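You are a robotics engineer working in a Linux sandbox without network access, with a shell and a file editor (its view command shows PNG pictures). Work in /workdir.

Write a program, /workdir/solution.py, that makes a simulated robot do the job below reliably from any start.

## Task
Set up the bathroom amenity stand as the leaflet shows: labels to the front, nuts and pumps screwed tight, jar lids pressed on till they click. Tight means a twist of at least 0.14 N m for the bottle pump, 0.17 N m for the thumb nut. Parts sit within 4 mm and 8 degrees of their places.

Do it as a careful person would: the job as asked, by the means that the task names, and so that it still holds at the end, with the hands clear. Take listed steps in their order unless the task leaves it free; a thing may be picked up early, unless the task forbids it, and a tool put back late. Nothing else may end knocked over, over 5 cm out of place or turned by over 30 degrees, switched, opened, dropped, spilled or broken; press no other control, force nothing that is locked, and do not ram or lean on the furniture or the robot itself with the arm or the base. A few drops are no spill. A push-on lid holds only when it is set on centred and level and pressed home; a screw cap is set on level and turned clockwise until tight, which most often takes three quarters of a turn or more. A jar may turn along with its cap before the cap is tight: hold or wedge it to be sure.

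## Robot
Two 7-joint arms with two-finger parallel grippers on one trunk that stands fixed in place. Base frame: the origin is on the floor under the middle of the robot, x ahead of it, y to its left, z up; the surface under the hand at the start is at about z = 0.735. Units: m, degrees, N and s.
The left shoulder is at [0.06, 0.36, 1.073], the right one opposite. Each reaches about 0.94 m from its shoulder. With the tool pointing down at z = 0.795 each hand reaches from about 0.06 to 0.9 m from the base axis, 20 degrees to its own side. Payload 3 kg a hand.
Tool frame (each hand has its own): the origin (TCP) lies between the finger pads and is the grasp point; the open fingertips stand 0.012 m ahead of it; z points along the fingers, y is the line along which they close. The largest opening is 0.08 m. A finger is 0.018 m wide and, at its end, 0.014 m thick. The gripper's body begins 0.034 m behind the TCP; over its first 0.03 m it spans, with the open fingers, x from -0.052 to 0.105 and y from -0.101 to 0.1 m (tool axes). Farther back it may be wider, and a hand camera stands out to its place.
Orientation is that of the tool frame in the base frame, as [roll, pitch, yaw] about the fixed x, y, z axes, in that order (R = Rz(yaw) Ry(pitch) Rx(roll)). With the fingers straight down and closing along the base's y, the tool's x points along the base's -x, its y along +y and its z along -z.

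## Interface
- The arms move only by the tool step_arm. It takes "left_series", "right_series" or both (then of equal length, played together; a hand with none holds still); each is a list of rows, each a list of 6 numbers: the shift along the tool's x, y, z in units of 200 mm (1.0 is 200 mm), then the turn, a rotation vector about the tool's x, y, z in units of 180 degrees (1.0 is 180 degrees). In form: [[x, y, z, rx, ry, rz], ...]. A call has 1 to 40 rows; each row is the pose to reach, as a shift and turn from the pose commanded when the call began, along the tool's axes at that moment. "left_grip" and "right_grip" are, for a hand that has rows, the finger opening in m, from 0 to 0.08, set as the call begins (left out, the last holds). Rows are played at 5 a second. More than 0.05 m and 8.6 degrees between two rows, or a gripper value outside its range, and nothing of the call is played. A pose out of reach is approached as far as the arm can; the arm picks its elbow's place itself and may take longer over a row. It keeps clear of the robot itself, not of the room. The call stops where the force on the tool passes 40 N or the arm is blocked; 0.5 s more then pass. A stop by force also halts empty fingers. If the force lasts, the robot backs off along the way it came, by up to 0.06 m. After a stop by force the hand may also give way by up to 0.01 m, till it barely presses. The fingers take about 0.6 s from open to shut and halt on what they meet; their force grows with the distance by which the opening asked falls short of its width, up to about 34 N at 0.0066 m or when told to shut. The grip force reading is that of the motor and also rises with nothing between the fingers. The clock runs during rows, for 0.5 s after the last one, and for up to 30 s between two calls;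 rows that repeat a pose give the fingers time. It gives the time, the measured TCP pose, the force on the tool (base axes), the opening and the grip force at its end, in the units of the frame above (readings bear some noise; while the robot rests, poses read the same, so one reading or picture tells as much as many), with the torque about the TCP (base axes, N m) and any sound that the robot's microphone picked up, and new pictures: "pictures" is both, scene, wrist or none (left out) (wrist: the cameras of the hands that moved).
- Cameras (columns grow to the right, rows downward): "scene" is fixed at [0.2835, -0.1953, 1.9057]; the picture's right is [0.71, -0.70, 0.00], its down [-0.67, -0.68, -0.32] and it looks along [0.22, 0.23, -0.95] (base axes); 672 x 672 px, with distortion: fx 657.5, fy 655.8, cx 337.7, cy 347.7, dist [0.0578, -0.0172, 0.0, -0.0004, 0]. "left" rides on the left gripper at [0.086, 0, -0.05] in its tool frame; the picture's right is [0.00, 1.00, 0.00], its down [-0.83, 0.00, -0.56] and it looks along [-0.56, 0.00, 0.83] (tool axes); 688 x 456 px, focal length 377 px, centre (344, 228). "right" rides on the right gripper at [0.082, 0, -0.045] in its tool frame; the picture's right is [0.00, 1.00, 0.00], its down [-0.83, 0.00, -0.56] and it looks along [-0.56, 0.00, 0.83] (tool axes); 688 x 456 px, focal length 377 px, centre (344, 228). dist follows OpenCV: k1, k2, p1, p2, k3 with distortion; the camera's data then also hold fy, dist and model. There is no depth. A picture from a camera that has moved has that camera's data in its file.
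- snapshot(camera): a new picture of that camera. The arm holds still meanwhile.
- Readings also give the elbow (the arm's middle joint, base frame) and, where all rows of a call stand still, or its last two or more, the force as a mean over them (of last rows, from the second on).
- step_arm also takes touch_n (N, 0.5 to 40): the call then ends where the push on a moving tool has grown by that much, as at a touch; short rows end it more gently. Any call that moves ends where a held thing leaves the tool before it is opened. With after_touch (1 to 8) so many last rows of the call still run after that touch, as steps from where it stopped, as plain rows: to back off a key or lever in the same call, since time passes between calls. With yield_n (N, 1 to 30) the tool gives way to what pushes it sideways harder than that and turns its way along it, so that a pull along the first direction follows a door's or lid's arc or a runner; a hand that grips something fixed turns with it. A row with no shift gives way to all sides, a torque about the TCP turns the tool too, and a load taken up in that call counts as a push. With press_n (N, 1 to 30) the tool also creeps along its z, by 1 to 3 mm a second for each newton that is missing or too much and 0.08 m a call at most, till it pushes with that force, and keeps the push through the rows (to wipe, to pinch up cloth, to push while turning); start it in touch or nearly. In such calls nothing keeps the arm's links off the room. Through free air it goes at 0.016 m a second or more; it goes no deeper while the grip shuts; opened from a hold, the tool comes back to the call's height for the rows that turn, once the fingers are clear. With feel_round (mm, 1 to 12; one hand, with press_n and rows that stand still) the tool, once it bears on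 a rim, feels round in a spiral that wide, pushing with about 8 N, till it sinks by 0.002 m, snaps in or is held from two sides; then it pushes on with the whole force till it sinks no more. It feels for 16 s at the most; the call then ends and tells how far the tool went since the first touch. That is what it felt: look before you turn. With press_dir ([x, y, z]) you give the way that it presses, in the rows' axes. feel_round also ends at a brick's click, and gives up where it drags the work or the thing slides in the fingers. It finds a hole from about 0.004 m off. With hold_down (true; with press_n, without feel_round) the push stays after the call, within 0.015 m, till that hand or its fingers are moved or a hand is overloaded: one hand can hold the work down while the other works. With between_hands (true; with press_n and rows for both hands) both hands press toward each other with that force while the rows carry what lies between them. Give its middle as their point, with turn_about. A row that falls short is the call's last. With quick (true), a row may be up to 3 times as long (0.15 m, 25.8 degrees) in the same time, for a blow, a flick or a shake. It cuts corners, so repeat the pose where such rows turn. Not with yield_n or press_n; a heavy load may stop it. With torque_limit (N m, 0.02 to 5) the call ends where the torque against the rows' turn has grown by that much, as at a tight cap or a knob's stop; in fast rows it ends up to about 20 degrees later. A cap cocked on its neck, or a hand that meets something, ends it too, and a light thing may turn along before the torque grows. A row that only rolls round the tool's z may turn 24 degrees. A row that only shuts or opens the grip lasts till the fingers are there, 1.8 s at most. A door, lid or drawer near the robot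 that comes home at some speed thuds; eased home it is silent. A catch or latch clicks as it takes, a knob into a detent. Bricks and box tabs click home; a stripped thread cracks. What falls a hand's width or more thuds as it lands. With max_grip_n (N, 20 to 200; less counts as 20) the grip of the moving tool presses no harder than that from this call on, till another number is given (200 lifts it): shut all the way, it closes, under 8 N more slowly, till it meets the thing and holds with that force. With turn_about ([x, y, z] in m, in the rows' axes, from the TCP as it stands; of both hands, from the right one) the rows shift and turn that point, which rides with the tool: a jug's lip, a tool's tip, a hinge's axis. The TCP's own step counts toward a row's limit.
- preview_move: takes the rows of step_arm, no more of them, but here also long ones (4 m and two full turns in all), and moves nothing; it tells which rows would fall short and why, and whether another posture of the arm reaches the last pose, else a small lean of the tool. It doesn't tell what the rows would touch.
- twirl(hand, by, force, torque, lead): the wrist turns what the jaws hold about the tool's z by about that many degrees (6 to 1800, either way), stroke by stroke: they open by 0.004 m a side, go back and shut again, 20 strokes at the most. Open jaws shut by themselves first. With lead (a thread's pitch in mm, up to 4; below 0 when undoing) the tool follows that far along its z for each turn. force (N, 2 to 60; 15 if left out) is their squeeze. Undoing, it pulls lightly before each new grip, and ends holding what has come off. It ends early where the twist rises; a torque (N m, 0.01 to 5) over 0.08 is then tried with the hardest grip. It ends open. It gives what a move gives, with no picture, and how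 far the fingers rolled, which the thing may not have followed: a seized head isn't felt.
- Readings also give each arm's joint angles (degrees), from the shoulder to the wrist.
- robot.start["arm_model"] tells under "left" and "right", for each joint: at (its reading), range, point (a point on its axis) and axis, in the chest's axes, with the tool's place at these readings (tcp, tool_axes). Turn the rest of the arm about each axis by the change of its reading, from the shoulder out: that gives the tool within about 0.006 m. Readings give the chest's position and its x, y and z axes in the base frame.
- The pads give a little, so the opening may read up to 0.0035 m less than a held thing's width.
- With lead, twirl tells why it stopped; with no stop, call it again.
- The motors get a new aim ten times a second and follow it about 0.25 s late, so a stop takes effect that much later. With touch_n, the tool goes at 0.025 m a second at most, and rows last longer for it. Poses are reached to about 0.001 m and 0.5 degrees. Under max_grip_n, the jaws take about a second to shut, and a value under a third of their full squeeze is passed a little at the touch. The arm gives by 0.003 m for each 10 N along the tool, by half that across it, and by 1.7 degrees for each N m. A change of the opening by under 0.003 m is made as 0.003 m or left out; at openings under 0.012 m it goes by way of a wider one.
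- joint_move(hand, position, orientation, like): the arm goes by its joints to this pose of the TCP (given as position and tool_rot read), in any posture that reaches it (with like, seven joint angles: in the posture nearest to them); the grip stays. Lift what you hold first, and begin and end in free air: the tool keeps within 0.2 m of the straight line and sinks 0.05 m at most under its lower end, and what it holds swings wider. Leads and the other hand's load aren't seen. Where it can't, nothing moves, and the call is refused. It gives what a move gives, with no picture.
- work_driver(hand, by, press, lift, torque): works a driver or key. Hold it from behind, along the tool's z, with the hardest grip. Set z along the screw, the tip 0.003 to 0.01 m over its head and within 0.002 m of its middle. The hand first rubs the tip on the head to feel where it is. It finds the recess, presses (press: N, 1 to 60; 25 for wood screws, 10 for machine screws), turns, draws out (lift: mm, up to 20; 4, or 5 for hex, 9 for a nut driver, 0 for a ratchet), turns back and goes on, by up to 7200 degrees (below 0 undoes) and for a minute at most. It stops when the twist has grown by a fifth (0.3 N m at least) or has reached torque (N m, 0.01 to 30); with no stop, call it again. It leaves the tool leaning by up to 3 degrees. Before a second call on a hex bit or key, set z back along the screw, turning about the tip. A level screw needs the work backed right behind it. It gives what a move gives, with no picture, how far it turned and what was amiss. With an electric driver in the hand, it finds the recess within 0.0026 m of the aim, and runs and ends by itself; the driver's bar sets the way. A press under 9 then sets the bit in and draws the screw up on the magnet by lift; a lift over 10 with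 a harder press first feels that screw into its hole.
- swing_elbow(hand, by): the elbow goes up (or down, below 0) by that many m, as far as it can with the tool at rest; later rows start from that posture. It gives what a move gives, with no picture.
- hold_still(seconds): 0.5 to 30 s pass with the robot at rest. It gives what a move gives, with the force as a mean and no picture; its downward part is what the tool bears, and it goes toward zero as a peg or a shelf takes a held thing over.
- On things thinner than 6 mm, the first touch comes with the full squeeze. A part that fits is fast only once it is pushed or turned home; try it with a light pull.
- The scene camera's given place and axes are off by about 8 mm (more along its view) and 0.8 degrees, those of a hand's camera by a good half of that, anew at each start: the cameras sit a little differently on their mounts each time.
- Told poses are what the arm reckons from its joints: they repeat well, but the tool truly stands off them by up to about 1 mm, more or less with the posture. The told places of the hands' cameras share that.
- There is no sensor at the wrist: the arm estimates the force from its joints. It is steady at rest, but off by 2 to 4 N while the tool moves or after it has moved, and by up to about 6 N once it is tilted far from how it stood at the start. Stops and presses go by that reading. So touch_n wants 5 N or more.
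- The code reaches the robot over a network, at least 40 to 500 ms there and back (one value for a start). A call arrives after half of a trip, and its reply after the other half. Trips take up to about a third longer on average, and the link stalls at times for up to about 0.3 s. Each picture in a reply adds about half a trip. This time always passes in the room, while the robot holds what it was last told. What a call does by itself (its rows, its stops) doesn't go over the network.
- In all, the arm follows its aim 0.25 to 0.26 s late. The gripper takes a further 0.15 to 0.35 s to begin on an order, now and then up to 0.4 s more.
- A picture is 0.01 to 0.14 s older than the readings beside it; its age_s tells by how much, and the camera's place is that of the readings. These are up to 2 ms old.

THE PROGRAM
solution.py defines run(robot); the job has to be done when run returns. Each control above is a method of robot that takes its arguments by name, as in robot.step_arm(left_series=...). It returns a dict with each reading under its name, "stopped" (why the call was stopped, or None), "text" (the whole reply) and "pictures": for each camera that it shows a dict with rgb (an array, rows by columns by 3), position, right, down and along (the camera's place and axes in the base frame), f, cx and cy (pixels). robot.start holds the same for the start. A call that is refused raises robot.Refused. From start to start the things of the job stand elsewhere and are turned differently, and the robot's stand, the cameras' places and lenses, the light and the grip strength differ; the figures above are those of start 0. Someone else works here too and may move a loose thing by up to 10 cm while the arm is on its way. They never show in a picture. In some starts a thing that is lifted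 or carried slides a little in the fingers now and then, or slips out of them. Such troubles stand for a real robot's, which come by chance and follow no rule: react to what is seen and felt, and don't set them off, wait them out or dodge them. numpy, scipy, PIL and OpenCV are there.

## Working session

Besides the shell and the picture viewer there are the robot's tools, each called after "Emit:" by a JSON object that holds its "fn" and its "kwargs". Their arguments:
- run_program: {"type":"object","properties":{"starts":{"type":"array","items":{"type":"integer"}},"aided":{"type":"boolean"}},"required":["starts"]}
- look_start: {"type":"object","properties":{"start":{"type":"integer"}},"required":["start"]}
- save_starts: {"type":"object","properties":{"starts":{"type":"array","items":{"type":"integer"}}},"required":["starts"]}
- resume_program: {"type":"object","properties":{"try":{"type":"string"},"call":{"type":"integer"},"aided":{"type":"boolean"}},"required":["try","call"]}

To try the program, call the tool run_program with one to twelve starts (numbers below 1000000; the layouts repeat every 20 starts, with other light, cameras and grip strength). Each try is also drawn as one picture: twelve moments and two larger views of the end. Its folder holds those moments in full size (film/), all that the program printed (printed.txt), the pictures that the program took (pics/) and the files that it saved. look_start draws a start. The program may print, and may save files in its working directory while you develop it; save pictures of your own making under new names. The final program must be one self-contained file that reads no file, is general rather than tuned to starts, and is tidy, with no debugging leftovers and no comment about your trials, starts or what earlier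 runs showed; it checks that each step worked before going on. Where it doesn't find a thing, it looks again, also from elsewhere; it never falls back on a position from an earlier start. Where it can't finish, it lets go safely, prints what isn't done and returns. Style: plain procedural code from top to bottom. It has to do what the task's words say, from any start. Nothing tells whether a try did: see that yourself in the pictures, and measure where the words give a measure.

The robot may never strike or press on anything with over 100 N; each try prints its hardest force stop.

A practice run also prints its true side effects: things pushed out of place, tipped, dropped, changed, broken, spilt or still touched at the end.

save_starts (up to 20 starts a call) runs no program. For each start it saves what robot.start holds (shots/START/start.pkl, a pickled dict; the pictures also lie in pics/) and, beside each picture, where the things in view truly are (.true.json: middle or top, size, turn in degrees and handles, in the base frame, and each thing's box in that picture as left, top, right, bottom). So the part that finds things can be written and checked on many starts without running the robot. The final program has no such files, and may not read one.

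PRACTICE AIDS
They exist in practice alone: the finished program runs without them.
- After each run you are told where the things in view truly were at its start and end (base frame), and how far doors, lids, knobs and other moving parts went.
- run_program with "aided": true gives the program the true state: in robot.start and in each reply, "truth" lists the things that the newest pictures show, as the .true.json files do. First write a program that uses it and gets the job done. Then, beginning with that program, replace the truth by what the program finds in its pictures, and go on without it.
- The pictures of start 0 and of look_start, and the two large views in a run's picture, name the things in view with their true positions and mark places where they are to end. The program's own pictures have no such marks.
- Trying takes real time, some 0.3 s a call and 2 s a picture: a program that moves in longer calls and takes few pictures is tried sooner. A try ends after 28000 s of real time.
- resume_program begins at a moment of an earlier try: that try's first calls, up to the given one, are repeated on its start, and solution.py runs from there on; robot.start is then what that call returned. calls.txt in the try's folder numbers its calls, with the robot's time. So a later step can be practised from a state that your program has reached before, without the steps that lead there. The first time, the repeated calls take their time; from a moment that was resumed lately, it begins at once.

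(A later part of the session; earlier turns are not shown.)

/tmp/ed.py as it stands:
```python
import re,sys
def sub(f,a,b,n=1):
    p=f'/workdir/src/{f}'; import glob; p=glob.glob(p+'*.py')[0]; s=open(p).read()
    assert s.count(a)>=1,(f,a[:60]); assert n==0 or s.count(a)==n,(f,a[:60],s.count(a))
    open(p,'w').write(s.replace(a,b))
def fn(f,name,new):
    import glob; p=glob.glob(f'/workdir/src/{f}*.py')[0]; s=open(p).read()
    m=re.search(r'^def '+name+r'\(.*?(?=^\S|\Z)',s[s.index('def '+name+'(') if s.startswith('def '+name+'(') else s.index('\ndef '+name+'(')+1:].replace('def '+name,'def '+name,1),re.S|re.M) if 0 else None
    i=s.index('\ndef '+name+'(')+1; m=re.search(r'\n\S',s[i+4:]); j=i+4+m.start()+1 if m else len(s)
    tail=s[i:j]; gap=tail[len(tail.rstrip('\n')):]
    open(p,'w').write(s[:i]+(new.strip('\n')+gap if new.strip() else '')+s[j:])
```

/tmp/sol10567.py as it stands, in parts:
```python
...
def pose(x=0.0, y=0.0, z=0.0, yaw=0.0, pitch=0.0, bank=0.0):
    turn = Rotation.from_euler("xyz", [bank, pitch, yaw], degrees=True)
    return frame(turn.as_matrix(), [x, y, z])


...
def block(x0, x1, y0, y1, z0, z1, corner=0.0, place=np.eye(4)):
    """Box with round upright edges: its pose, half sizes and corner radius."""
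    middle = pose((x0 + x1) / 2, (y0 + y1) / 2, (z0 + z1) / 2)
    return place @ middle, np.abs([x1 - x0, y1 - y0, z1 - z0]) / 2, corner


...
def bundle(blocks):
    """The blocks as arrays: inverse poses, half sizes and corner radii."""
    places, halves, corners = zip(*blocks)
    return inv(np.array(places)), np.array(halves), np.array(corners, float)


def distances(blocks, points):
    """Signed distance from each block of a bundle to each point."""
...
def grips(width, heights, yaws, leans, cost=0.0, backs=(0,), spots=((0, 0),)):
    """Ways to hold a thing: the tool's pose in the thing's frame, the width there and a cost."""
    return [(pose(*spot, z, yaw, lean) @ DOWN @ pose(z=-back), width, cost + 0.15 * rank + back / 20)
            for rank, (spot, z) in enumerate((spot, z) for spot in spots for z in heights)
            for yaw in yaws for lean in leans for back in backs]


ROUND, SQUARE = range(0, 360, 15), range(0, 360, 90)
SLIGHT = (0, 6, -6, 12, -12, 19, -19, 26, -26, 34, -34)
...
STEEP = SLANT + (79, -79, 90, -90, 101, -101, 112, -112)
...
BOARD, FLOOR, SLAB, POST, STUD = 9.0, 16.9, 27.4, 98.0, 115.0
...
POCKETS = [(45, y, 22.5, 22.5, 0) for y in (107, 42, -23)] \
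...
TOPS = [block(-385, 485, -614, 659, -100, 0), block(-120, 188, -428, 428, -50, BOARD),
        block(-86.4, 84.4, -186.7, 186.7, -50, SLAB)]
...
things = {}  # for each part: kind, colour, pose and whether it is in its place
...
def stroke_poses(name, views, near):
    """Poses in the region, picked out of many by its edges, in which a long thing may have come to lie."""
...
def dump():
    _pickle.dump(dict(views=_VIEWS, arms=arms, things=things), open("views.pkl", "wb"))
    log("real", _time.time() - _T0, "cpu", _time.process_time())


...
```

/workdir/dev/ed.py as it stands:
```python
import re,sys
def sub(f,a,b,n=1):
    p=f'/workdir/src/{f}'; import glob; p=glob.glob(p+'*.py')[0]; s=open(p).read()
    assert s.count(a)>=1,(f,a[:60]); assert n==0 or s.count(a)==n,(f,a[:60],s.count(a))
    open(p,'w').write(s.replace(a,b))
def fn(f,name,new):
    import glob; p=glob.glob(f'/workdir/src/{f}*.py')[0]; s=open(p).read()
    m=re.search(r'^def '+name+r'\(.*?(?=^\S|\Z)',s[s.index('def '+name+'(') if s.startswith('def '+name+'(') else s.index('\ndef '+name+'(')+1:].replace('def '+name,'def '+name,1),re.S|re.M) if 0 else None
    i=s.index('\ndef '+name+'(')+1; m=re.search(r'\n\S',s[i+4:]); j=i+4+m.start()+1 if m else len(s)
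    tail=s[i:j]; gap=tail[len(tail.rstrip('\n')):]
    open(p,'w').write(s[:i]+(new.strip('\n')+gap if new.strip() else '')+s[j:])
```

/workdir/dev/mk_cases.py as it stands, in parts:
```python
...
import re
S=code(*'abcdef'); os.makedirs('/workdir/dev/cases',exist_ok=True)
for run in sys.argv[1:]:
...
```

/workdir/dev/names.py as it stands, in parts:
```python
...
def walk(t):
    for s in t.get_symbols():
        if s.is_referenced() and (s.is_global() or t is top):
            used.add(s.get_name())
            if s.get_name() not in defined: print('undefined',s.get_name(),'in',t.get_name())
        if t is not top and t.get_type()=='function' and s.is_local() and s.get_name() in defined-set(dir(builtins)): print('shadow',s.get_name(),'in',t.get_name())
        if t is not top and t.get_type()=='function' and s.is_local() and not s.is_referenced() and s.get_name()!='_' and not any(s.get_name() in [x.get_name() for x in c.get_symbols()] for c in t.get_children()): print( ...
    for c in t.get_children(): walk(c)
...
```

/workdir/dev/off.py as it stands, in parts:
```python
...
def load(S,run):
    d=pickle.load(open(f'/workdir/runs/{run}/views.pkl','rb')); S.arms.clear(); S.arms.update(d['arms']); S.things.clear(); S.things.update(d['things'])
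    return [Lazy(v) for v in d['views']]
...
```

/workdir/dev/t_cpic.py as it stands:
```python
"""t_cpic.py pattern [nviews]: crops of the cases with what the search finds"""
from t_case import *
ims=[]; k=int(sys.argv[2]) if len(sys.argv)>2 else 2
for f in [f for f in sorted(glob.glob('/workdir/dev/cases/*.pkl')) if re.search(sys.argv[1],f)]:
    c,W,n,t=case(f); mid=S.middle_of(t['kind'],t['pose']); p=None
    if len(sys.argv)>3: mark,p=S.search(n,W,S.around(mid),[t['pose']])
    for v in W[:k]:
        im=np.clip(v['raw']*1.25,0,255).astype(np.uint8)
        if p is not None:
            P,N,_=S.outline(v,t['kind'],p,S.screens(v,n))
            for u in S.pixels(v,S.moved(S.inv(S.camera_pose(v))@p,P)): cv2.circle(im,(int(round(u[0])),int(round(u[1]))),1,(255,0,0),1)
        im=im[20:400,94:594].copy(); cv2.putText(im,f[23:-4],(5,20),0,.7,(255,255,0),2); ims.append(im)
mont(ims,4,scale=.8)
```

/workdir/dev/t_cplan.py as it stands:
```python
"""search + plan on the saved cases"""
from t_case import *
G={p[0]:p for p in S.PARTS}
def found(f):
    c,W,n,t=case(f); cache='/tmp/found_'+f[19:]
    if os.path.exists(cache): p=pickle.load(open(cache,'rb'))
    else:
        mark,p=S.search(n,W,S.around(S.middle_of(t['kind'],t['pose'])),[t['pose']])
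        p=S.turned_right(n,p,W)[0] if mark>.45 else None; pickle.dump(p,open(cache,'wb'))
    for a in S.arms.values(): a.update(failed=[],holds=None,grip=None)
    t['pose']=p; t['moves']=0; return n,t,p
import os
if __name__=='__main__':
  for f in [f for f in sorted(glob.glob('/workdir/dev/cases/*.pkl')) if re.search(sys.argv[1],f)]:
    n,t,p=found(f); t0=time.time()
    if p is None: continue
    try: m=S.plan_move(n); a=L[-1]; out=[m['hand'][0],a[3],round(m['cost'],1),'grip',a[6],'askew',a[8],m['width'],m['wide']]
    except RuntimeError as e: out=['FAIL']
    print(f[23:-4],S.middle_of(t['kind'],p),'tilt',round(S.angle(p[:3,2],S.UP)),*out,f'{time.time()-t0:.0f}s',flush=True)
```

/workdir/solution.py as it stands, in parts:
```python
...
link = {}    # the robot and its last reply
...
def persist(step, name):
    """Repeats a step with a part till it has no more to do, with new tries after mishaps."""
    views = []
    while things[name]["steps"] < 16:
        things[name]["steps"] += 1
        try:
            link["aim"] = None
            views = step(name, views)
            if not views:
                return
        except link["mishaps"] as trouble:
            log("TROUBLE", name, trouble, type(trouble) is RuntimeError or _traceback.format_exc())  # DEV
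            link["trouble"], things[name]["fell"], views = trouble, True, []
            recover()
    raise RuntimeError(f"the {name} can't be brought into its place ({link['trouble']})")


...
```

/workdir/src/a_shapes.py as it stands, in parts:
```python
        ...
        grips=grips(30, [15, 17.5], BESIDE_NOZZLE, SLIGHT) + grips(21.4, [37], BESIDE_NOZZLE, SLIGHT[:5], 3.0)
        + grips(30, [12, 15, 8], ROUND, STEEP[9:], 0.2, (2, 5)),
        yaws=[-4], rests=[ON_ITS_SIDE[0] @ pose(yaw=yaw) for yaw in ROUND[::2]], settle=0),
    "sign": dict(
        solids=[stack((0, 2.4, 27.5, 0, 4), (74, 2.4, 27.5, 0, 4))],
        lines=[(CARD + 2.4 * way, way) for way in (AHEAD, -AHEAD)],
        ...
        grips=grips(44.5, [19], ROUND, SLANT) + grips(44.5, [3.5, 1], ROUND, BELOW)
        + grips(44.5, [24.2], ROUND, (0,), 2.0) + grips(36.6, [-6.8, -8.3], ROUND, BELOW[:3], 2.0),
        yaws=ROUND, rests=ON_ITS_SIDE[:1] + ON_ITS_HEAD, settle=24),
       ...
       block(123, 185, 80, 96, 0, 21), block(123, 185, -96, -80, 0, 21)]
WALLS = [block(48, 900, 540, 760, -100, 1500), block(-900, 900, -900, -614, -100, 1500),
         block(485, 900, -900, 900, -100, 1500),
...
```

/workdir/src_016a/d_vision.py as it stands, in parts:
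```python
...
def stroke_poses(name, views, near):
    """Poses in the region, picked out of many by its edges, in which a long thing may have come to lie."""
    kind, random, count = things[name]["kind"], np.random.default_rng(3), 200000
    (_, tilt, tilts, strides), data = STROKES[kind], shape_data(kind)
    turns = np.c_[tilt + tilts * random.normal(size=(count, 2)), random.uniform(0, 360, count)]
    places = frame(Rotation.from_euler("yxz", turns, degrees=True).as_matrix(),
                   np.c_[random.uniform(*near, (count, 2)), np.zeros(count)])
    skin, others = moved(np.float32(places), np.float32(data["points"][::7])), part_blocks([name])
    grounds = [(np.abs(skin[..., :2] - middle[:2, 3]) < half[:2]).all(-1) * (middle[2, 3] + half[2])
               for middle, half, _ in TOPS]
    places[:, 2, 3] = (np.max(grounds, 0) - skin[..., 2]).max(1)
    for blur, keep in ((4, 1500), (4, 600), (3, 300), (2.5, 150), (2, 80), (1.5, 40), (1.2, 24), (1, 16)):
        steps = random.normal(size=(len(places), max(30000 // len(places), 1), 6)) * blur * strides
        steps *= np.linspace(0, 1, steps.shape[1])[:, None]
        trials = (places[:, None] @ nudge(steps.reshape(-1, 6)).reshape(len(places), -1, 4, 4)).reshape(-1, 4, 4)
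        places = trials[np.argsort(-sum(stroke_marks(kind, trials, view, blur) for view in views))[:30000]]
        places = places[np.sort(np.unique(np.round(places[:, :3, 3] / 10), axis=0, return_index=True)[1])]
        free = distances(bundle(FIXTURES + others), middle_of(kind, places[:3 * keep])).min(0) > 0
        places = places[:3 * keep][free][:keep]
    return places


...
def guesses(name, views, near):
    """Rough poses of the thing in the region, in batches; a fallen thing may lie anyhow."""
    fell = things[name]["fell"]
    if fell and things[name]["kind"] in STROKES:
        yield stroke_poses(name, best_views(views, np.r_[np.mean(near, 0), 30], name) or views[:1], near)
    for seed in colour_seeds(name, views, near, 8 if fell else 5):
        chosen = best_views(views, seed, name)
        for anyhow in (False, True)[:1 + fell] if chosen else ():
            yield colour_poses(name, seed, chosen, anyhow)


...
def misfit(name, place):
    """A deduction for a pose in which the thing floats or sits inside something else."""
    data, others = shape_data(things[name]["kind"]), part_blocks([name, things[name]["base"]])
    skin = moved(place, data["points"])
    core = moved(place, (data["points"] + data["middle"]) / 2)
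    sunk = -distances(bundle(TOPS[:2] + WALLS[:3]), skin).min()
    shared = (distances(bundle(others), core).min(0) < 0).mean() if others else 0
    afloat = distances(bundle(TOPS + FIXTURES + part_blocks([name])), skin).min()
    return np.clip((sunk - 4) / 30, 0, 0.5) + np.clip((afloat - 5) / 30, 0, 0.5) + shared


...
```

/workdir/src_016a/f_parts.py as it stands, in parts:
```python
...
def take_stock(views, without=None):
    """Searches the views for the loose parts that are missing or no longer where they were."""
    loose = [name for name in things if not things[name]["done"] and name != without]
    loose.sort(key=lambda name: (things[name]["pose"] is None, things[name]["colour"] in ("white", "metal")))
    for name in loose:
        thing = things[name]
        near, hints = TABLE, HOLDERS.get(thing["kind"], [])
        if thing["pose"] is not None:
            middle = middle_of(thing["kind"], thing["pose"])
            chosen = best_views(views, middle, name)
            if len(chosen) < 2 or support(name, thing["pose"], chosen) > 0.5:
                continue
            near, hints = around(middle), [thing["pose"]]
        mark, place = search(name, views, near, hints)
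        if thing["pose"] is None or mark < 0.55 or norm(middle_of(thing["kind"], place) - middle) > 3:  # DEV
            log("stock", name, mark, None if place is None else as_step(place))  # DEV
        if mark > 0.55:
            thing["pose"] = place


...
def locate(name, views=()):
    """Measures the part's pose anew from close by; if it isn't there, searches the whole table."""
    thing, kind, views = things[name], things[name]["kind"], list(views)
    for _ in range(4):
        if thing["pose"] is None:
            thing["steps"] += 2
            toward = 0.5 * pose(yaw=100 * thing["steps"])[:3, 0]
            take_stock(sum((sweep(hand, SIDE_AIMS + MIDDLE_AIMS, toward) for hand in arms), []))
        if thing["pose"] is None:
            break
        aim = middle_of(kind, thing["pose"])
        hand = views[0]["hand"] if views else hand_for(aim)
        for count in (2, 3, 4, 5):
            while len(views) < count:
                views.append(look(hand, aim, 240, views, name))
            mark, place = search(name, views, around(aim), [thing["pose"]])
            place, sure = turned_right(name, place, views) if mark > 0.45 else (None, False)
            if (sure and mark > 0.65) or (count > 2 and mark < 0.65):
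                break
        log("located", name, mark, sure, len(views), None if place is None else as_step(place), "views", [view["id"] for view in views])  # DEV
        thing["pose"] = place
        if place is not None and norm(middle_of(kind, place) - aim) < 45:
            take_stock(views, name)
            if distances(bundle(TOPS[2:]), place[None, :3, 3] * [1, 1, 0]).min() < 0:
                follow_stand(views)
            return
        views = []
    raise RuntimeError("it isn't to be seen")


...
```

```bash
cd /workdir; show(){ grep -m1 "$2" -B$3 -A$4 runs/016_start$1/log.txt | grep -v '^  e ' | sed -E 's/ +/ /g; s/ model.*stopped in/ STOP/' | cut -c1-210; echo; }; show 180 "can't be lifted" 6 1; show 180 "no free way" 14 12; show 183 "fingers are caught" 9 3; show 189 "no grip has" 6 14; show 192 "no grip has" 3 0
```

```text
before grasp locking bar 1.0 0.733 [-0.19 -0.01 0.04] [ 0. -0.7 0.06] view 54
 c168 r t462.6 n4 wNone [-204.2 41.4 55.4] [ 0. -0.01 -1. ] W 55.9 F [0.0, -1.0, 1.1] q [43, 24, 6, 136, -8, 21, -34] model 21 39 
 c169 r t466.6 n17 wNone {'touch_n': 9} [-205.5 41.7 12.9] [-0. 0. -1.] W 55.9 F [0.5, -1.4, 1.7] q [45, 30, 4, 134, -7, 15, -35] model 15 40 
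 c170 r t468.5 n1 w0 {'max_grip_n': 200} [-205.5 41.7 12.9] [-0. 0. -1.] W 37.7 F [0.3, -1.5, 1.4] q [45, 30, 4, 134, -7, 16, -35] model 15 40 
 c171 r t469.8 n14 wNone {'touch_n': 14} [-204.7 41.7 34.5] [-0. 0. -1.] W 0.0 F [-1.6, -1.9, -0.5] q [45, 27, 4, 135, -6, 18, -35] STOP row 5 (right hand): the held thing left the tool; the commanded pose is n
 c172 r t471.4 n5 wNone [-204.8 41.7 34.3] [-0. 0. -1.] W 0.0 F [-1.3, -1.8, -0.5] q [45, 27, 4, 135, -6, 18, -35] model 18 40 
TROUBLE locking bar it can't be lifted True
 c173 r t472.5 n3 wNone [-204.8 41.7 34.4] [-0. 0. -1.] W 0.0 F [-1.4, -1.8, -0.6] q [45, 27, 4, 135, -6, 18, -35] model 18 40 

located shampoo pump 0.811 True 2 [-220.75 82.72 14.9 -26.03 -94.29 68.64] views [108, 109]
offset shampoo pump 266.86 -92.098 89.997
plan shampoo pump left relay 14.801 grip [ 0.71 -1.22 16.41 46.7 -26.96 112.74] askew [-0. 0. -0.] 30.0 48.0 48.0 to [ 145. 385. 90. -0. -0. -150.]
 c367 r t1089.5 n21 wNone [-157.9 -341.2 328. ] [ 0. 0. -1.] W 79.7 F [-0.7, -0.6, 0.5] q [7, -32, -7, 151, -4, 61, 3] model 61 0 
 c368 r t1090.5 n2 wNone [-155.8 -341.2 327.9] [ 0. 0. -1.] W 79.7 F [-1.0, -0.7, 0.6] q [7, -31, -6, 151, -4, 61, 4] model 60 0 
 c369 l t1095.9 n24 w48.0 [-232.4 86.6 176.3] [ 0.56 0.39 -0.73] W 47.6 F [0.5, 0.0, -1.3] q [32, -1, 26, 149, -58, 53, -41] model 52 -52 
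 c370 l t1096.7 n1 w48.0 [-234.9 75.1 170.1] [ 0.62 0.34 -0.71] W 47.6 F [0.4, -0.6, -1.1] q [33, 1, 27, 149, -64, 52, -40] model 51 -51 
 c371 l t1099.5 n4 wNone [-234.9 75.6 76.7] [ 0.62 0.34 -0.71] W 47.6 F [1.0, -0.2, -0.8] q [34, 18, 24, 144, -79, 54, -24] model 45 -39 
before grasp shampoo pump 0.689 1.0 [ 0.01 -0.02 -0.05] [ 0.86 0.84 -0.01] view 110
 c372 l t1101.0 n4 wNone [-234.5 75.3 58. ] [ 0.62 0.34 -0.71] W 47.6 F [0.7, -0.8, -1.1] q [34, 22, 24, 143, -82, 54, -22] model 45 -37 
 c373 l t1104.8 n16 wNone {'touch_n': 9} [-233.8 75.4 16.7] [ 0.62 0.35 -0.7 ] W 47.6 F [0.4, -0.3, -0.7] q [36, 30, 22, 140, -87, 55, -16] model 44 -32 
 c374 l t1106.5 n1 w0 {'max_grip_n': 200} [-233.8 75.3 16.7] [ 0.62 0.35 -0.7 ] W 29.0 F [0.2, -0.3, -0.9] q [36, 30, 22, 140, -86, 56, -16] model 44 -32 
 c375 l t1110.8 n19 wNone {'touch_n': 10} [-234.2 75.3 100.9] [ 0.62 0.35 -0.7 ] W 29.0 F [1.0, -1.0, -1.2] q [33, 14, 25, 146, -75, 54, -28] model 47 -42 
TROUBLE shampoo pump no free way for the left hand True
 c376 l t1112.3 n3 wNone [-234.2 75.3 100.9] [ 0.62 0.35 -0.7 ] W 29.0 F [1.0, -1.1, -1.1] q [33, 14, 25, 146, -75, 54, -28] model 47 -42 
 c377 l t1115.6 n14 wNone {'touch_n': 20} [-234.1 75.7 161.8] [ 0.62 0.35 -0.7 ] W 29.0 F [1.0, 1.3, -2.5] q [32, 2, 27, 148, -65, 53, -38] model 51 -50 
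TROUBLE in recover no free way for the left hand
 c378 l t1117.1 n3 wNone [-234.1 75.7 161.8] [ 0.62 0.35 -0.7 ] W 29.0 F [1.0, 1.2, -2.5] q [32, 2, 27, 148, -65, 53, -38] model 51 -50 
 c379 l t1120.5 n14 wNone {'touch_n': 20} [-234.3 75.6 221.9] [ 0.62 0.35 -0.7 ] W 29.0 F [-0.4, -0.6, -1.9] q [33, -8, 27, 150, -55, 54, -49] model 56 -57 
TROUBLE in recover no free way for the left hand
 c380 l t1124.1 n3 wNone [-234.3 75.6 221.8] [ 0.62 0.35 -0.7 ] W 29.0 F [0.0, 0.1, -1.8] q [53, -7, 8, 149, -58, 56, -48] model 56 -57 
 c381 l t1132.8 n40 wNone {'touch_n': 7} [-233.9 76. 122.1] [ 0.62 0.35 -0.7 ] W 29.0 F [-0.9, -0.1, -1.1] q [58, 9, 1, 147, -69, 50, -32] model 48 -45 
 c382 l t1141.4 n40 wNone {'touch_n': 7} [-234.4 74.9 23.1] [ 0.62 0.35 -0.7 ] W 29.0 F [-0.1, -0.8, -1.5] q [58, 27, 0, 140, -80, 46, -18] model 44 -32 
 c383 l t1142.7 n11 wNone {'touch_n': 7} [-235.1 75.9 16.7] [ 0.62 0.35 -0.7 ] W 29.0 F [0.1, -1.4, -0.3] q [58, 28, 0, 140, -80, 46, -17] STOP row 4 (left hand): the force on the tool changed by as much as was

 c403 l t1242.5 n6 wNone [ 45.5 106.8 211.3] [-0.39 -0.59 -0.71] W 28.9 F [2.6, -4.1, 1.1] q [12, 56, 6, 56, 38, 86, -117] model 87 -115 
 c404 l t1245.3 n11 wNone {'touch_n': 7} [ 46.2 106.9 199.3] [-0.39 -0.59 -0.71] W 28.9 F [1.7, -3.8, 1.1] q [12, 56, 6, 56, 38, 85, -118] model 86 -115 
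 c405 l t1249.6 n18 wNone {'touch_n': 8} [ 45.8 107.2 138.8] [-0.39 -0.59 -0.71] W 28.9 F [0.7, -2.6, 0.2] q [12, 62, 7, 56, 37, 81, -121] model 83 -118 
 c406 l t1252.0 n13 wNone {'touch_n': 7} [ 46.8 108.3 130.9] [-0.4 -0.59 -0.71] W 28.9 F [3.7, -1.0, 1.1] q [12, 63, 7, 54, 37, 82, -120] STOP row 9 (left hand): the force on the tool changed by as much as was 
lowered shampoo pump 0.186
start thread 0
 c407 l t1253.6 n1 w35.0 [ 46. 107.4 131. ] [-0.4 -0.59 -0.71] W 34.9 F [1.8, -2.9, -0.2] q [12, 63, 7, 55, 37, 81, -120] model 83 -118 
 c408 l t1255.6 n14 wNone {'touch_n': 11} [ 45.8 107.5 154.2] [-0.39 -0.59 -0.71] W 34.9 F [1.3, -2.4, -0.9] q [12, 60, 7, 56, 36, 82, -120] STOP row 7 (left hand): the force on the tool changed by as much as w
 c409 l t1258.4 n10 wNone {'touch_n': 9} [ 46. 107.2 129.6] [-0.4 -0.59 -0.71] W 34.9 F [1.1, -2.7, 1.3] q [12, 63, 8, 55, 36, 81, -120] model 83 -118 
TROUBLE shampoo pump the fingers are caught True
 c410 l t1259.6 n3 wNone [ 46. 107.2 129.6] [-0.4 -0.59 -0.71] W 34.9 F [1.4, -2.7, 1.3] q [12, 63, 8, 55, 36, 81, -120] model 83 -118 
 c411 l t1263.1 n14 wNone {'touch_n': 20} [ 46. 107.5 189.2] [-0.4 -0.58 -0.71] W 34.9 F [0.7, -2.8, -0.5] q [11, 58, 8, 56, 36, 84, -118] model 86 -115 
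 c412 l t1266.0 n11 w80 [ 70.7 149.4 284.4] [ 0. -0. -1.] W 79.6 F [-1.3, -2.3, -0.5] q [28, 42, -9, 65, 6, 74, -100] model 74 -98 

 c475 r t1517.1 n2 wNone [ -28.3 -152.2 166. ] [ 0. 0. -1.] W 80.0 F [-3.5, -0.9, 1.7] q [9, 9, 1, 136, 0, 35, -110] model 35 110 
way up blue jar's lid [np.float64(1.04), np.float64(0.21)] [1.04 0.21]
located blue jar's lid 1.03 True 2 [ -54.95 -118.44 19.44 0.35 7.1 -5.7 ] views [139, 140]
stand seen [ 0.28 0.51 -0.42 0.09 -0.04 0.05] 226 0.433
stand seen [ 0.08 -0.46 -0.01 0.01 0.02 -0.02] 195 0.312
offset blue jar's lid 130.82 -43.361 7.111
TROUBLE blue jar's lid no grip has room True
 c476 r t1521.5 n3 wNone [ -28.3 -152.2 166. ] [ 0. 0. -1.] W 80.0 F [-3.5, -1.0, 1.6] q [9, 9, 1, 136, 0, 35, -110] model 35 110 
 c477 r t1525.0 n14 wNone {'touch_n': 20} [ -28.9 -152.8 226.1] [ 0. 0. -1.] W 80.0 F [0.0, -2.3, 1.0] q [9, 2, 1, 134, 0, 44, -110] model 44 110 
 c478 r t1526.3 n2 w80 [ -28.9 -161. 175.9] [ 0. -0. -1.] W 80.0 F [-1.9, -1.4, -0.8] q [8, 7, 1, 136, 0, 36, -111] model 36 111 
 c479 r t1527.5 n2 wNone [ -28.9 -161. 176.2] [ 0. -0. -1.] W 80.0 F [-1.8, -1.4, -0.8] q [8, 7, 1, 136, 0, 36, -111] model 36 111 
 c480 r t1531.1 n13 w80 [-100.9 -135.3 176.6] [-0. -0. -1.] W 80.0 F [-0.5, -3.1, 0.4] q [13, -2, 1, 149, 0, 34, -6] model 34 6 
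 c481 r t1532.3 n2 wNone [-100. -136.2 176.7] [-0. -0. -1.] W 80.0 F [-1.7, -2.8, 1.0] q [13, -2, 1, 148, 0, 34, -7] model 34 6 
way up blue jar's lid [np.float64(1.02), np.float64(0.21)] [1.02 0.21]
located blue jar's lid 1.019 True 2 [ -54.94 -118.56 19.53 0.22 7.22 -3.49] views [141, 142]
stand seen [ 0. -0.26 -0.02 0.02 -0. -0. ] 194 0.314
stand seen [ 0.25 0.46 -0.26 0.09 -0.01 0.06] 226 0.374
offset blue jar's lid 130.941 -43.268 7.225
plan blue jar's lid right final 6.082 grip [ 0. 0. 24.2 0. 0. 30. ] askew [ 0. 0. -0.] 44.5 49.5 62.5 to [-45. 12. 62.8 0. 0. 0. ]
 c482 r t1537.0 n2 w49.5 [ -50.6 -122. 170.2] [-0.12 0.01 -0.99] W 49.9 F [-1.4, -1.5, 1.8] q [12, 8, 1, 134, 3, 45, -15] model 45 14 
 c483 r t1538.4 n3 wNone [ -50.4 -122. 102.9] [-0.13 0.01 -0.99] W 49.9 F [-0.7, -2.4, 1.8] q [16, 17, -2, 134, 5, 36, -17] model 36 15 

nozzle 17.0
located body lotion pump 0.788 True 2 [ 206.45 100.74 15.32 40.86 -111.1 116.61] views [112, 113]
offset body lotion pump 203.412 -91.679 90.016
TROUBLE body lotion pump no grip has room True
```

```bash
cd /workdir/dev; export OMP_NUM_THREADS=1; cp -r ../src ../src_016; cat > /tmp/e7.py <<'EOF'
import sys; sys.path.insert(0,'/workdir/dev')
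from ed import *
sub('a','grips(44.5, [24.2], ROUND, (0,), 2.0) + grips(36.6','grips(44.5, [24.2, 25.7], ROUND, SLIGHT[:3], 2.0) + grips(36.6')
sub('a','''        + grips(30, [12, 15, 8], ROUND, STEEP[9:], 0.2, (2, 5)),
''','''        + grips(30, [12, 15, 8], ROUND, STEEP[9:], 0.2, (2, 5))
        + [(pose(0, 0, 18.5, yaw, 0, 90) @ grip, width, cost) for yaw in ROUND
           for grip, width, cost in grips(37, [17], (0, 180), SLIGHT[:3], 4.0)],
''')
sub('d','''        yield stroke_poses(name, best_views''','''        yield [things[name]["goal"]]
        yield stroke_poses(name, best_views''')
sub('d','''               for middle, half, _ in TOPS]
    places[:, 2, 3]''','''               for middle, half, _ in TOPS + [BACK_ROW]]
    places[:, 2, 3]''')
sub('a','''WALLS = [''','''BACK_ROW = block(30, 60, -81, 165, 0, 110)
WALLS = [''')
EOF
python3 /tmp/e7.py; cat mk_cases.py; python3 mk_cases.py 016; ls cases | grep 016_ | tr '\n' ' '
```

```text
"""collects the first locate after each drop into small files"""
from off import *
import re
S=code(*'abcdef'); os.makedirs('/workdir/dev/cases',exist_ok=True)
for run in sys.argv[1:]:
    d=pickle.load(open(f'/workdir/runs/{run}/views.pkl','rb')); V=d['views']; on=None
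    for line in open(f'/workdir/runs/{run}/log.txt'):
        if line.startswith('lost'): on=line[5:].strip()
        m=re.match(r'located (.*?) (-?[\d.]+) (True|False) \d+ (.*) views \[(.*)\]',line)
        if m and on==m[1]:
            ids=list(map(int,m[5].split(','))); on=None
            pickle.dump(dict(name=m[1],old=float(m[2]),pose=m[4],arms=d['arms'],views=[V[i] for i in ids[:3]]),open(f"/workdir/dev/cases/{run[:3]}_{run[-3:]}_{ids[0]:03d}_{S.PARTS[[p[0] for p in S.PARTS].index(m[1])][1]}.pkl",'wb'))Traceback (most recent call last):
  File "/workdir/dev/mk_cases.py", line 6, in <module>
    d=pickle.load(open(f'/workdir/runs/{run}/views.pkl','rb')); V=d['views']; on=None
                  ~~~~^^^^^^^^^^^^^^^^^^^^^^^^^^^^^^^^^^^^^^^
FileNotFoundError: [Errno 2] No such file or directory: '/workdir/runs/016/views.pkl'
```

```bash
cd /workdir/dev; export OMP_NUM_THREADS=1; python3 mk_cases.py 016_start{180,183,184,189,191,192}; ls cases | grep 016_ | tr '\n' ' '; cat > /tmp/t3.py <<'EOF'
import sys; sys.path.insert(0,'/workdir/dev')
from off import *
d=pickle.load(open('/workdir/runs/016_start192/views.pkl','rb')); V=d['views']
pickle.dump(dict(name='body lotion pump',old=.79,pose='',arms=d['arms'],views=V[112:114]),open('/workdir/dev/cases/016_192_112_pump.pkl','wb'))
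EOF
python3 /tmp/t3.py; (python3 t_case.py '016_.*(bar|pump)' v > /tmp/c1.txt & python3 t_cplan.py '016_192_112|016_189.*lid' > /tmp/c2.txt 2>&1;  python3 t_case.py '015_.*bar' v >> /tmp/c2.txt; wait); cat /tmp/c1.txt /tmp/c2.txt; python3 t_cpic.py '016_192_.*pump|016_183.*bar' 2
```

```text
016_180_055_bar.pkl 016_180_058_bar.pkl 016_180_088_pump.pkl 016_180_143_sign.pkl 016_180_167_lid.pkl 016_180_178_lid.pkl 016_183_051_bar.pkl 016_183_127_pump.pkl 016_183_144_pump.pkl 016_183_169_sign.pkl 016_183_197_lid.pkl 016_183_208_lid.pkl 016_184_054_bar.pkl 016_184_079_pump.pkl 016_184_109_sign.pkl 016_184_143_lid.pkl 016_189_051_bar.pkl 016_189_087_pump.pkl 016_189_139_lid.pkl 016_189_153_lid.pkl 016_191_052_bar.pkl 016_191_079_pump.pkl 016_191_147_lid.pkl 016_191_161_lid.pkl 016_192_051_bar.pkl 016_192_091_pump.pkl 016_192_133_sign.pkl 016_192_157_lid.pkl 016_192_191_lid.pkl    016_180_055_bar old 1.104 new 1.1 True [-205.   41.   -0.] tilt 0 err 1 truetilt 0 0.4s
   016_180_058_bar old 0.978 new 0.94 True [-50.  42.  28.] tilt 0 err 1 truetilt 0 7.4s
   016_180_088_pump old 0.745 new 0.76 True [ 96. 222.  41.] tilt 139 err 5 truetilt 138 12.5s
   016_183_051_bar old 0.287 new 0.69 True [45. 43. 98.] tilt 0 err 1 truetilt 0 16.4s
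   016_183_127_pump old 0.764 new 0.75 True [-19. 283.  27.] tilt 102 err 5 truetilt 101 21.7s
   016_183_144_pump old 0.879 new 0.88 True [ -0. 261.  24.] tilt 90 err 4 truetilt 91 5.7s
   016_184_054_bar old 1.118 new 1.12 True [-67.  58.  28.] tilt 0 err 1 truetilt 0 8.8s
   016_184_079_pump old 0.758 new 0.8 False [ 98. 210.  24.] tilt 90 err 4 truetilt 91 22.0s
   016_189_051_bar old 1.008 new 1.01 True [-61.  87.  28.] tilt 0 err 2 truetilt 0 8.3s
   016_189_087_pump old 0.858 new 0.93 True [-42. 353.  24.] tilt 90 err 4 truetilt 91 5.8s
   016_191_052_bar old 1.117 new 1.12 True [-10.  55.  28.] tilt 0 err 1 truetilt 180 6.0s
   016_191_079_pump old 0.667 new 0.68 False [ 62. 212.  27.] tilt 102 err 5 truetilt 101 20.6s
   016_192_051_bar old 1.036 new 1.04 True [-17.  17.  28.] tilt 0 err 2 truetilt 0 8.0s
!! 016_192_091_pump old 0.365 new 0.55 False [72. -2. 24.] tilt 90 err 102 truetilt 0 15.6s
   016_192_112_pump old 0.79 new 0.79 True [206. 101.  15.] tilt 90 err 5 truetilt 91 16.4s
1 bad of 15 176s
189_139_lid [ -54. -119.   28.] tilt 7 r final 3.0 grip [ 0.  0. 26.  0.  0. 45.] askew [0. 0. 0.] 44.5 54.5 2s
189_153_lid [ -47. -120.   26.] tilt 2 r final 2.4 grip [ 0.  0. 26.  0.  0. 75.] askew [ 0.  0. -0.] 44.5 62.5 1s
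192_112_pump [210.  83.  15.] tilt 90 l relay 18.8 grip [  18.   -8.   19.  -39.  103. -103.] askew [ 1. -0.  4.] 37.0 56.499737621011505 10s
   015_160_063_bar old 1.003 new 0.97 True [-12.  42.  28.] tilt 0 err 1 truetilt 180 7.0s
   015_164_099_bar old 1.049 new 1.05 True [-13.  37.  28.] tilt 0 err 2 truetilt 0 8.1s
   015_168_095_bar old 1.062 new 1.06 True [ 2. 65. 28.] tilt 0 err 1 truetilt 0 9.2s
   015_169_079_bar old 0.361 new 0.95 True [-100.  103.   20.] tilt 30 err 0 truetilt 30 11.1s
   015_171_083_bar old 0.38 new 0.95 True [-93. 140.  22.] tilt 47 err 1 truetilt 48 11.0s
   015_172_051_bar old 0.965 new 0.97 True [-52.   2.  28.] tilt 0 err 1 truetilt 0 8.4s
   015_179_072_bar old 0.992 new 1.01 True [-49.  26.  28.] tilt 0 err 1 truetilt 0 8.8s
0 bad of 7 64s
```

View /tmp/a.png

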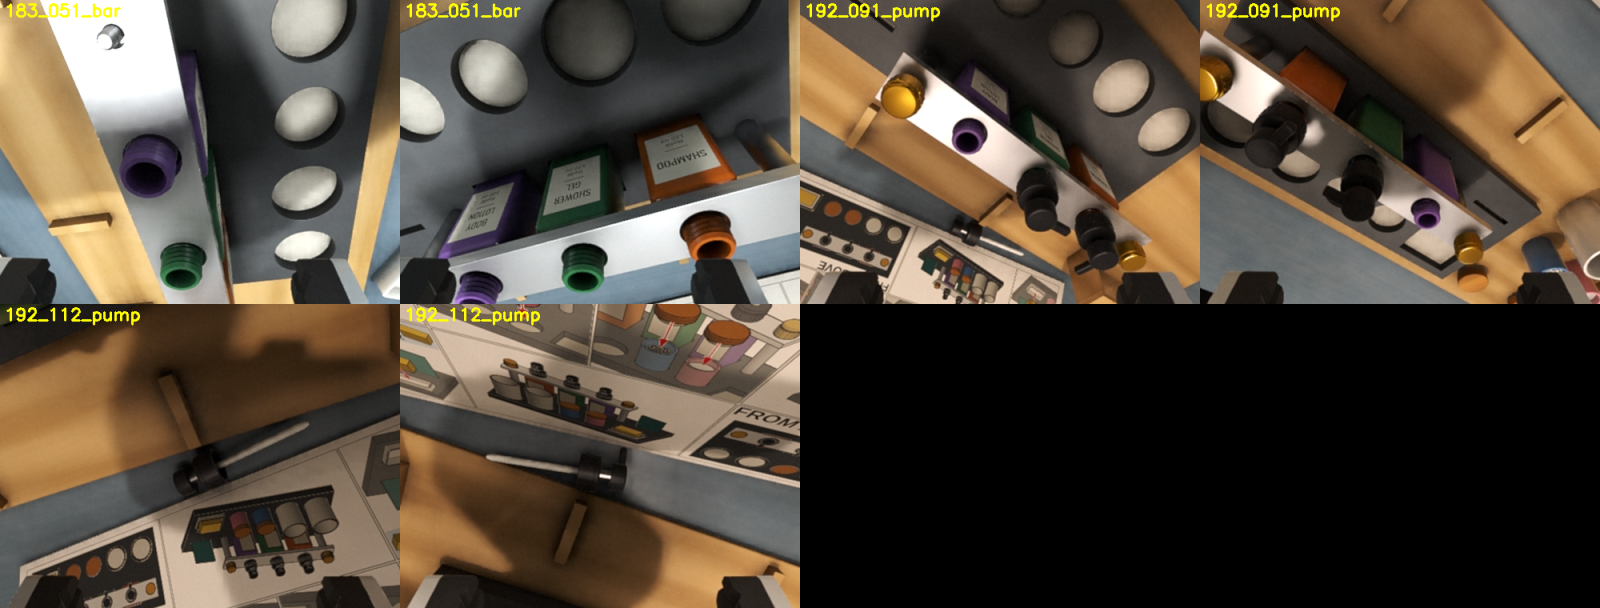

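```bash
cd /workdir/dev; export OMP_NUM_THREADS=1; cat > /tmp/e8.py <<'EOF'
import sys; sys.path.insert(0,'/workdir/dev')
from ed import *
sub('a','''BACK_ROW = ''','''HOLLOWS = [block(x - a, x + a, y - b, y + b, FLOOR, 99, corner)
           for x, y, a, b, corner in POCKETS + [(45.4, -138.2, 3, 28, 0)]]
BACK_ROW = ''')
sub('d','''    sunk = -distances(bundle(TOPS[:2] + WALLS[:3]), skin).min()
''','''    slab = np.maximum(distances(bundle(TOPS[2:]), skin)[0], -distances(bundle(HOLLOWS), skin).min(0))
    sunk = -min(distances(bundle(TOPS[:2] + WALLS[:3]), skin).min(), slab.min())
''')
sub('f','''    thing, kind, views = things[name], things[name]["kind"], list(views)
    for _ in range(4):
''','''    thing, kind, views, doubtful = things[name], things[name]["kind"], list(views), None
    for _ in range(4):
''')
sub('f','''        if thing["pose"] is None:
            break
        aim''','''        if thing["pose"] is None:
            thing["pose"] = doubtful
        if thing["pose"] is None:
            break
        aim''')
sub('f','''        thing["pose"] = place
        if place is not None and norm''','''        if thing["fell"] and mark < 0.65 and not sure and doubtful is None:
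            doubtful, place = place, None
        thing["pose"] = place
        if place is not None and norm''')
EOF
python3 /tmp/e8.py; (python3 t_case.py '016_.*(pump|lid|sign)|015_179' > /tmp/c1.txt & python3 t_case.py '015_1(6|71|72).*(lid|mug|dish|soap|jar|bottle|nut|sign)|169_215|168_151' > /tmp/c2.txt; wait); cat /tmp/c1.txt /tmp/c2.txt
```

```text
!! 015_179_146_pump old 0.624 new 0.36 None [ 80. -30.  38.] tilt 75 err 114 truetilt 0 15.7s
!! 015_179_402_lid old 0.874 new 0.95 True [-44. -54.  36.] tilt 36 err 68 truetilt 0 2.2s
!! 016_192_091_pump old 0.365 new 0.45 False [ 35. -84.  43.] tilt 90 err 158 truetilt 0 13.9s
3 bad of 33 192s
!! 015_160_117_nut old 0.846 new 0.82 True [ 4. -4. 41.] tilt 12 err 12 truetilt 89 0.9s
   015_168_151_pump old 0.234 new 0.63 False [139.  60.  24.] tilt 92 err 5 truetilt 91 18.4s
   015_168_211_sign old 0.438 new 1.02 True [  37. -281.    9.] tilt 39 err 2 truetilt 40 1.7s
   015_168_303_lid old 0.174 new 0.75 True [ -41. -143.   33.] tilt 177 err -1 truetilt 0 6.6s
!! 015_169_139_nut old 0.218 new 0.0 None None tilt None err 99 truetilt 0 0.9s
!! 015_169_215_pump old 0.444 new 0.44 None [34. 75. 95.] tilt 0 err 7 truetilt 14 15.1s
   015_169_251_sign old 0.458 new 0.82 True [  58. -280.   34.] tilt 90 err 1 truetilt 90 1.7s
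   015_172_143_lid old 0.416 new 0.71 True [ -62. -131.   42.] tilt 158 err -1 truetilt 0 9.2s
3 bad of 58 158s
```

```bash
cd /workdir/dev; export OMP_NUM_THREADS=1; cat > /tmp/e9.py <<'EOF'
import sys; sys.path.insert(0,'/workdir/dev')
from ed import *
sub('h','''            link["trouble"], things[name]["fell"], views = trouble, True, []
''','''            print(f"Trouble with the {name}: {trouble}")
            link["trouble"], things[name]["fell"], views = trouble, True, []
''')
EOF
python3 /tmp/e9.py; cd ../src; cat build.sh; ./build.sh final; cd ..; wc solution.py; awk 'length>112{print FILENAME": "FNR": "length": "$0}' solution.py; grep -n "DEV\|log(\|save_state\|truth\|open(" solution.py | grep -v np.log; python3 - <<'EOF'
import ast,re,builtins
s=open('/workdir/solution.py').read(); t=ast.parse(s)
defs=[n.name for n in t.body if isinstance(n,ast.FunctionDef)]+[x.id for n in t.body if isinstance(n,ast.Assign) for tg in n.targets for x in ast.walk(tg) if isinstance(x,ast.Name)]
print('unused',[d for d in defs if len(re.findall(r'\b'+d+r'\b',s))<2]); print('dups',[d for d in set(defs) if defs.count(d)>1])
imps={'itertools','cv2','np','least_squares','ConvexHull','Rotation'}
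for f in t.body:
    if isinstance(f,ast.FunctionDef):
        st={n.id for n in ast.walk(f) if isinstance(n,ast.Name) and isinstance(n.ctx,ast.Store)}|{a.arg for a in ast.walk(f) if isinstance(a,ast.arg)}|{n.name for n in ast.walk(f) if isinstance(n,(ast.FunctionDef,ast.ExceptHandler))}
        ld={n.id for n in ast.walk(f) if isinstance(n,ast.Name) and isinstance(n.ctx,ast.Load)}
        u=ld-st-set(defs)-imps-set(dir(builtins)); un=st-ld-{f.name,'_',None}; sh=(st-{f.name})&set(defs)
        if u or un or sh: print(f.name,'undefined',u,'unused',un,'shadows',sh)
EOF
```

```text
#!/bin/bash
# usage: build.sh part...   (dev build)   |  build.sh final
cd /workdir/src
if [ "$1" = final ]; then cat [a-h]_*.py | grep -v '# DEV$' > ../solution.py
else cat "$@" z_dev.py > ../solution.py; fi
python3 -m py_compile ../solution.py && wc -l ../solution.py
2197 ../solution.py
  2197  14099 109797 solution.py
solution.py: 1237: 113:         trials = (places[:, None] @ nudge(steps.reshape(-1, 6)).reshape(len(places), -1, 4, 4)).reshape(-1, 4, 4)
881:# Colours as strokes in the plane of log(red / green) and log(green / blue): the two ends and the
unused []
dups []
```

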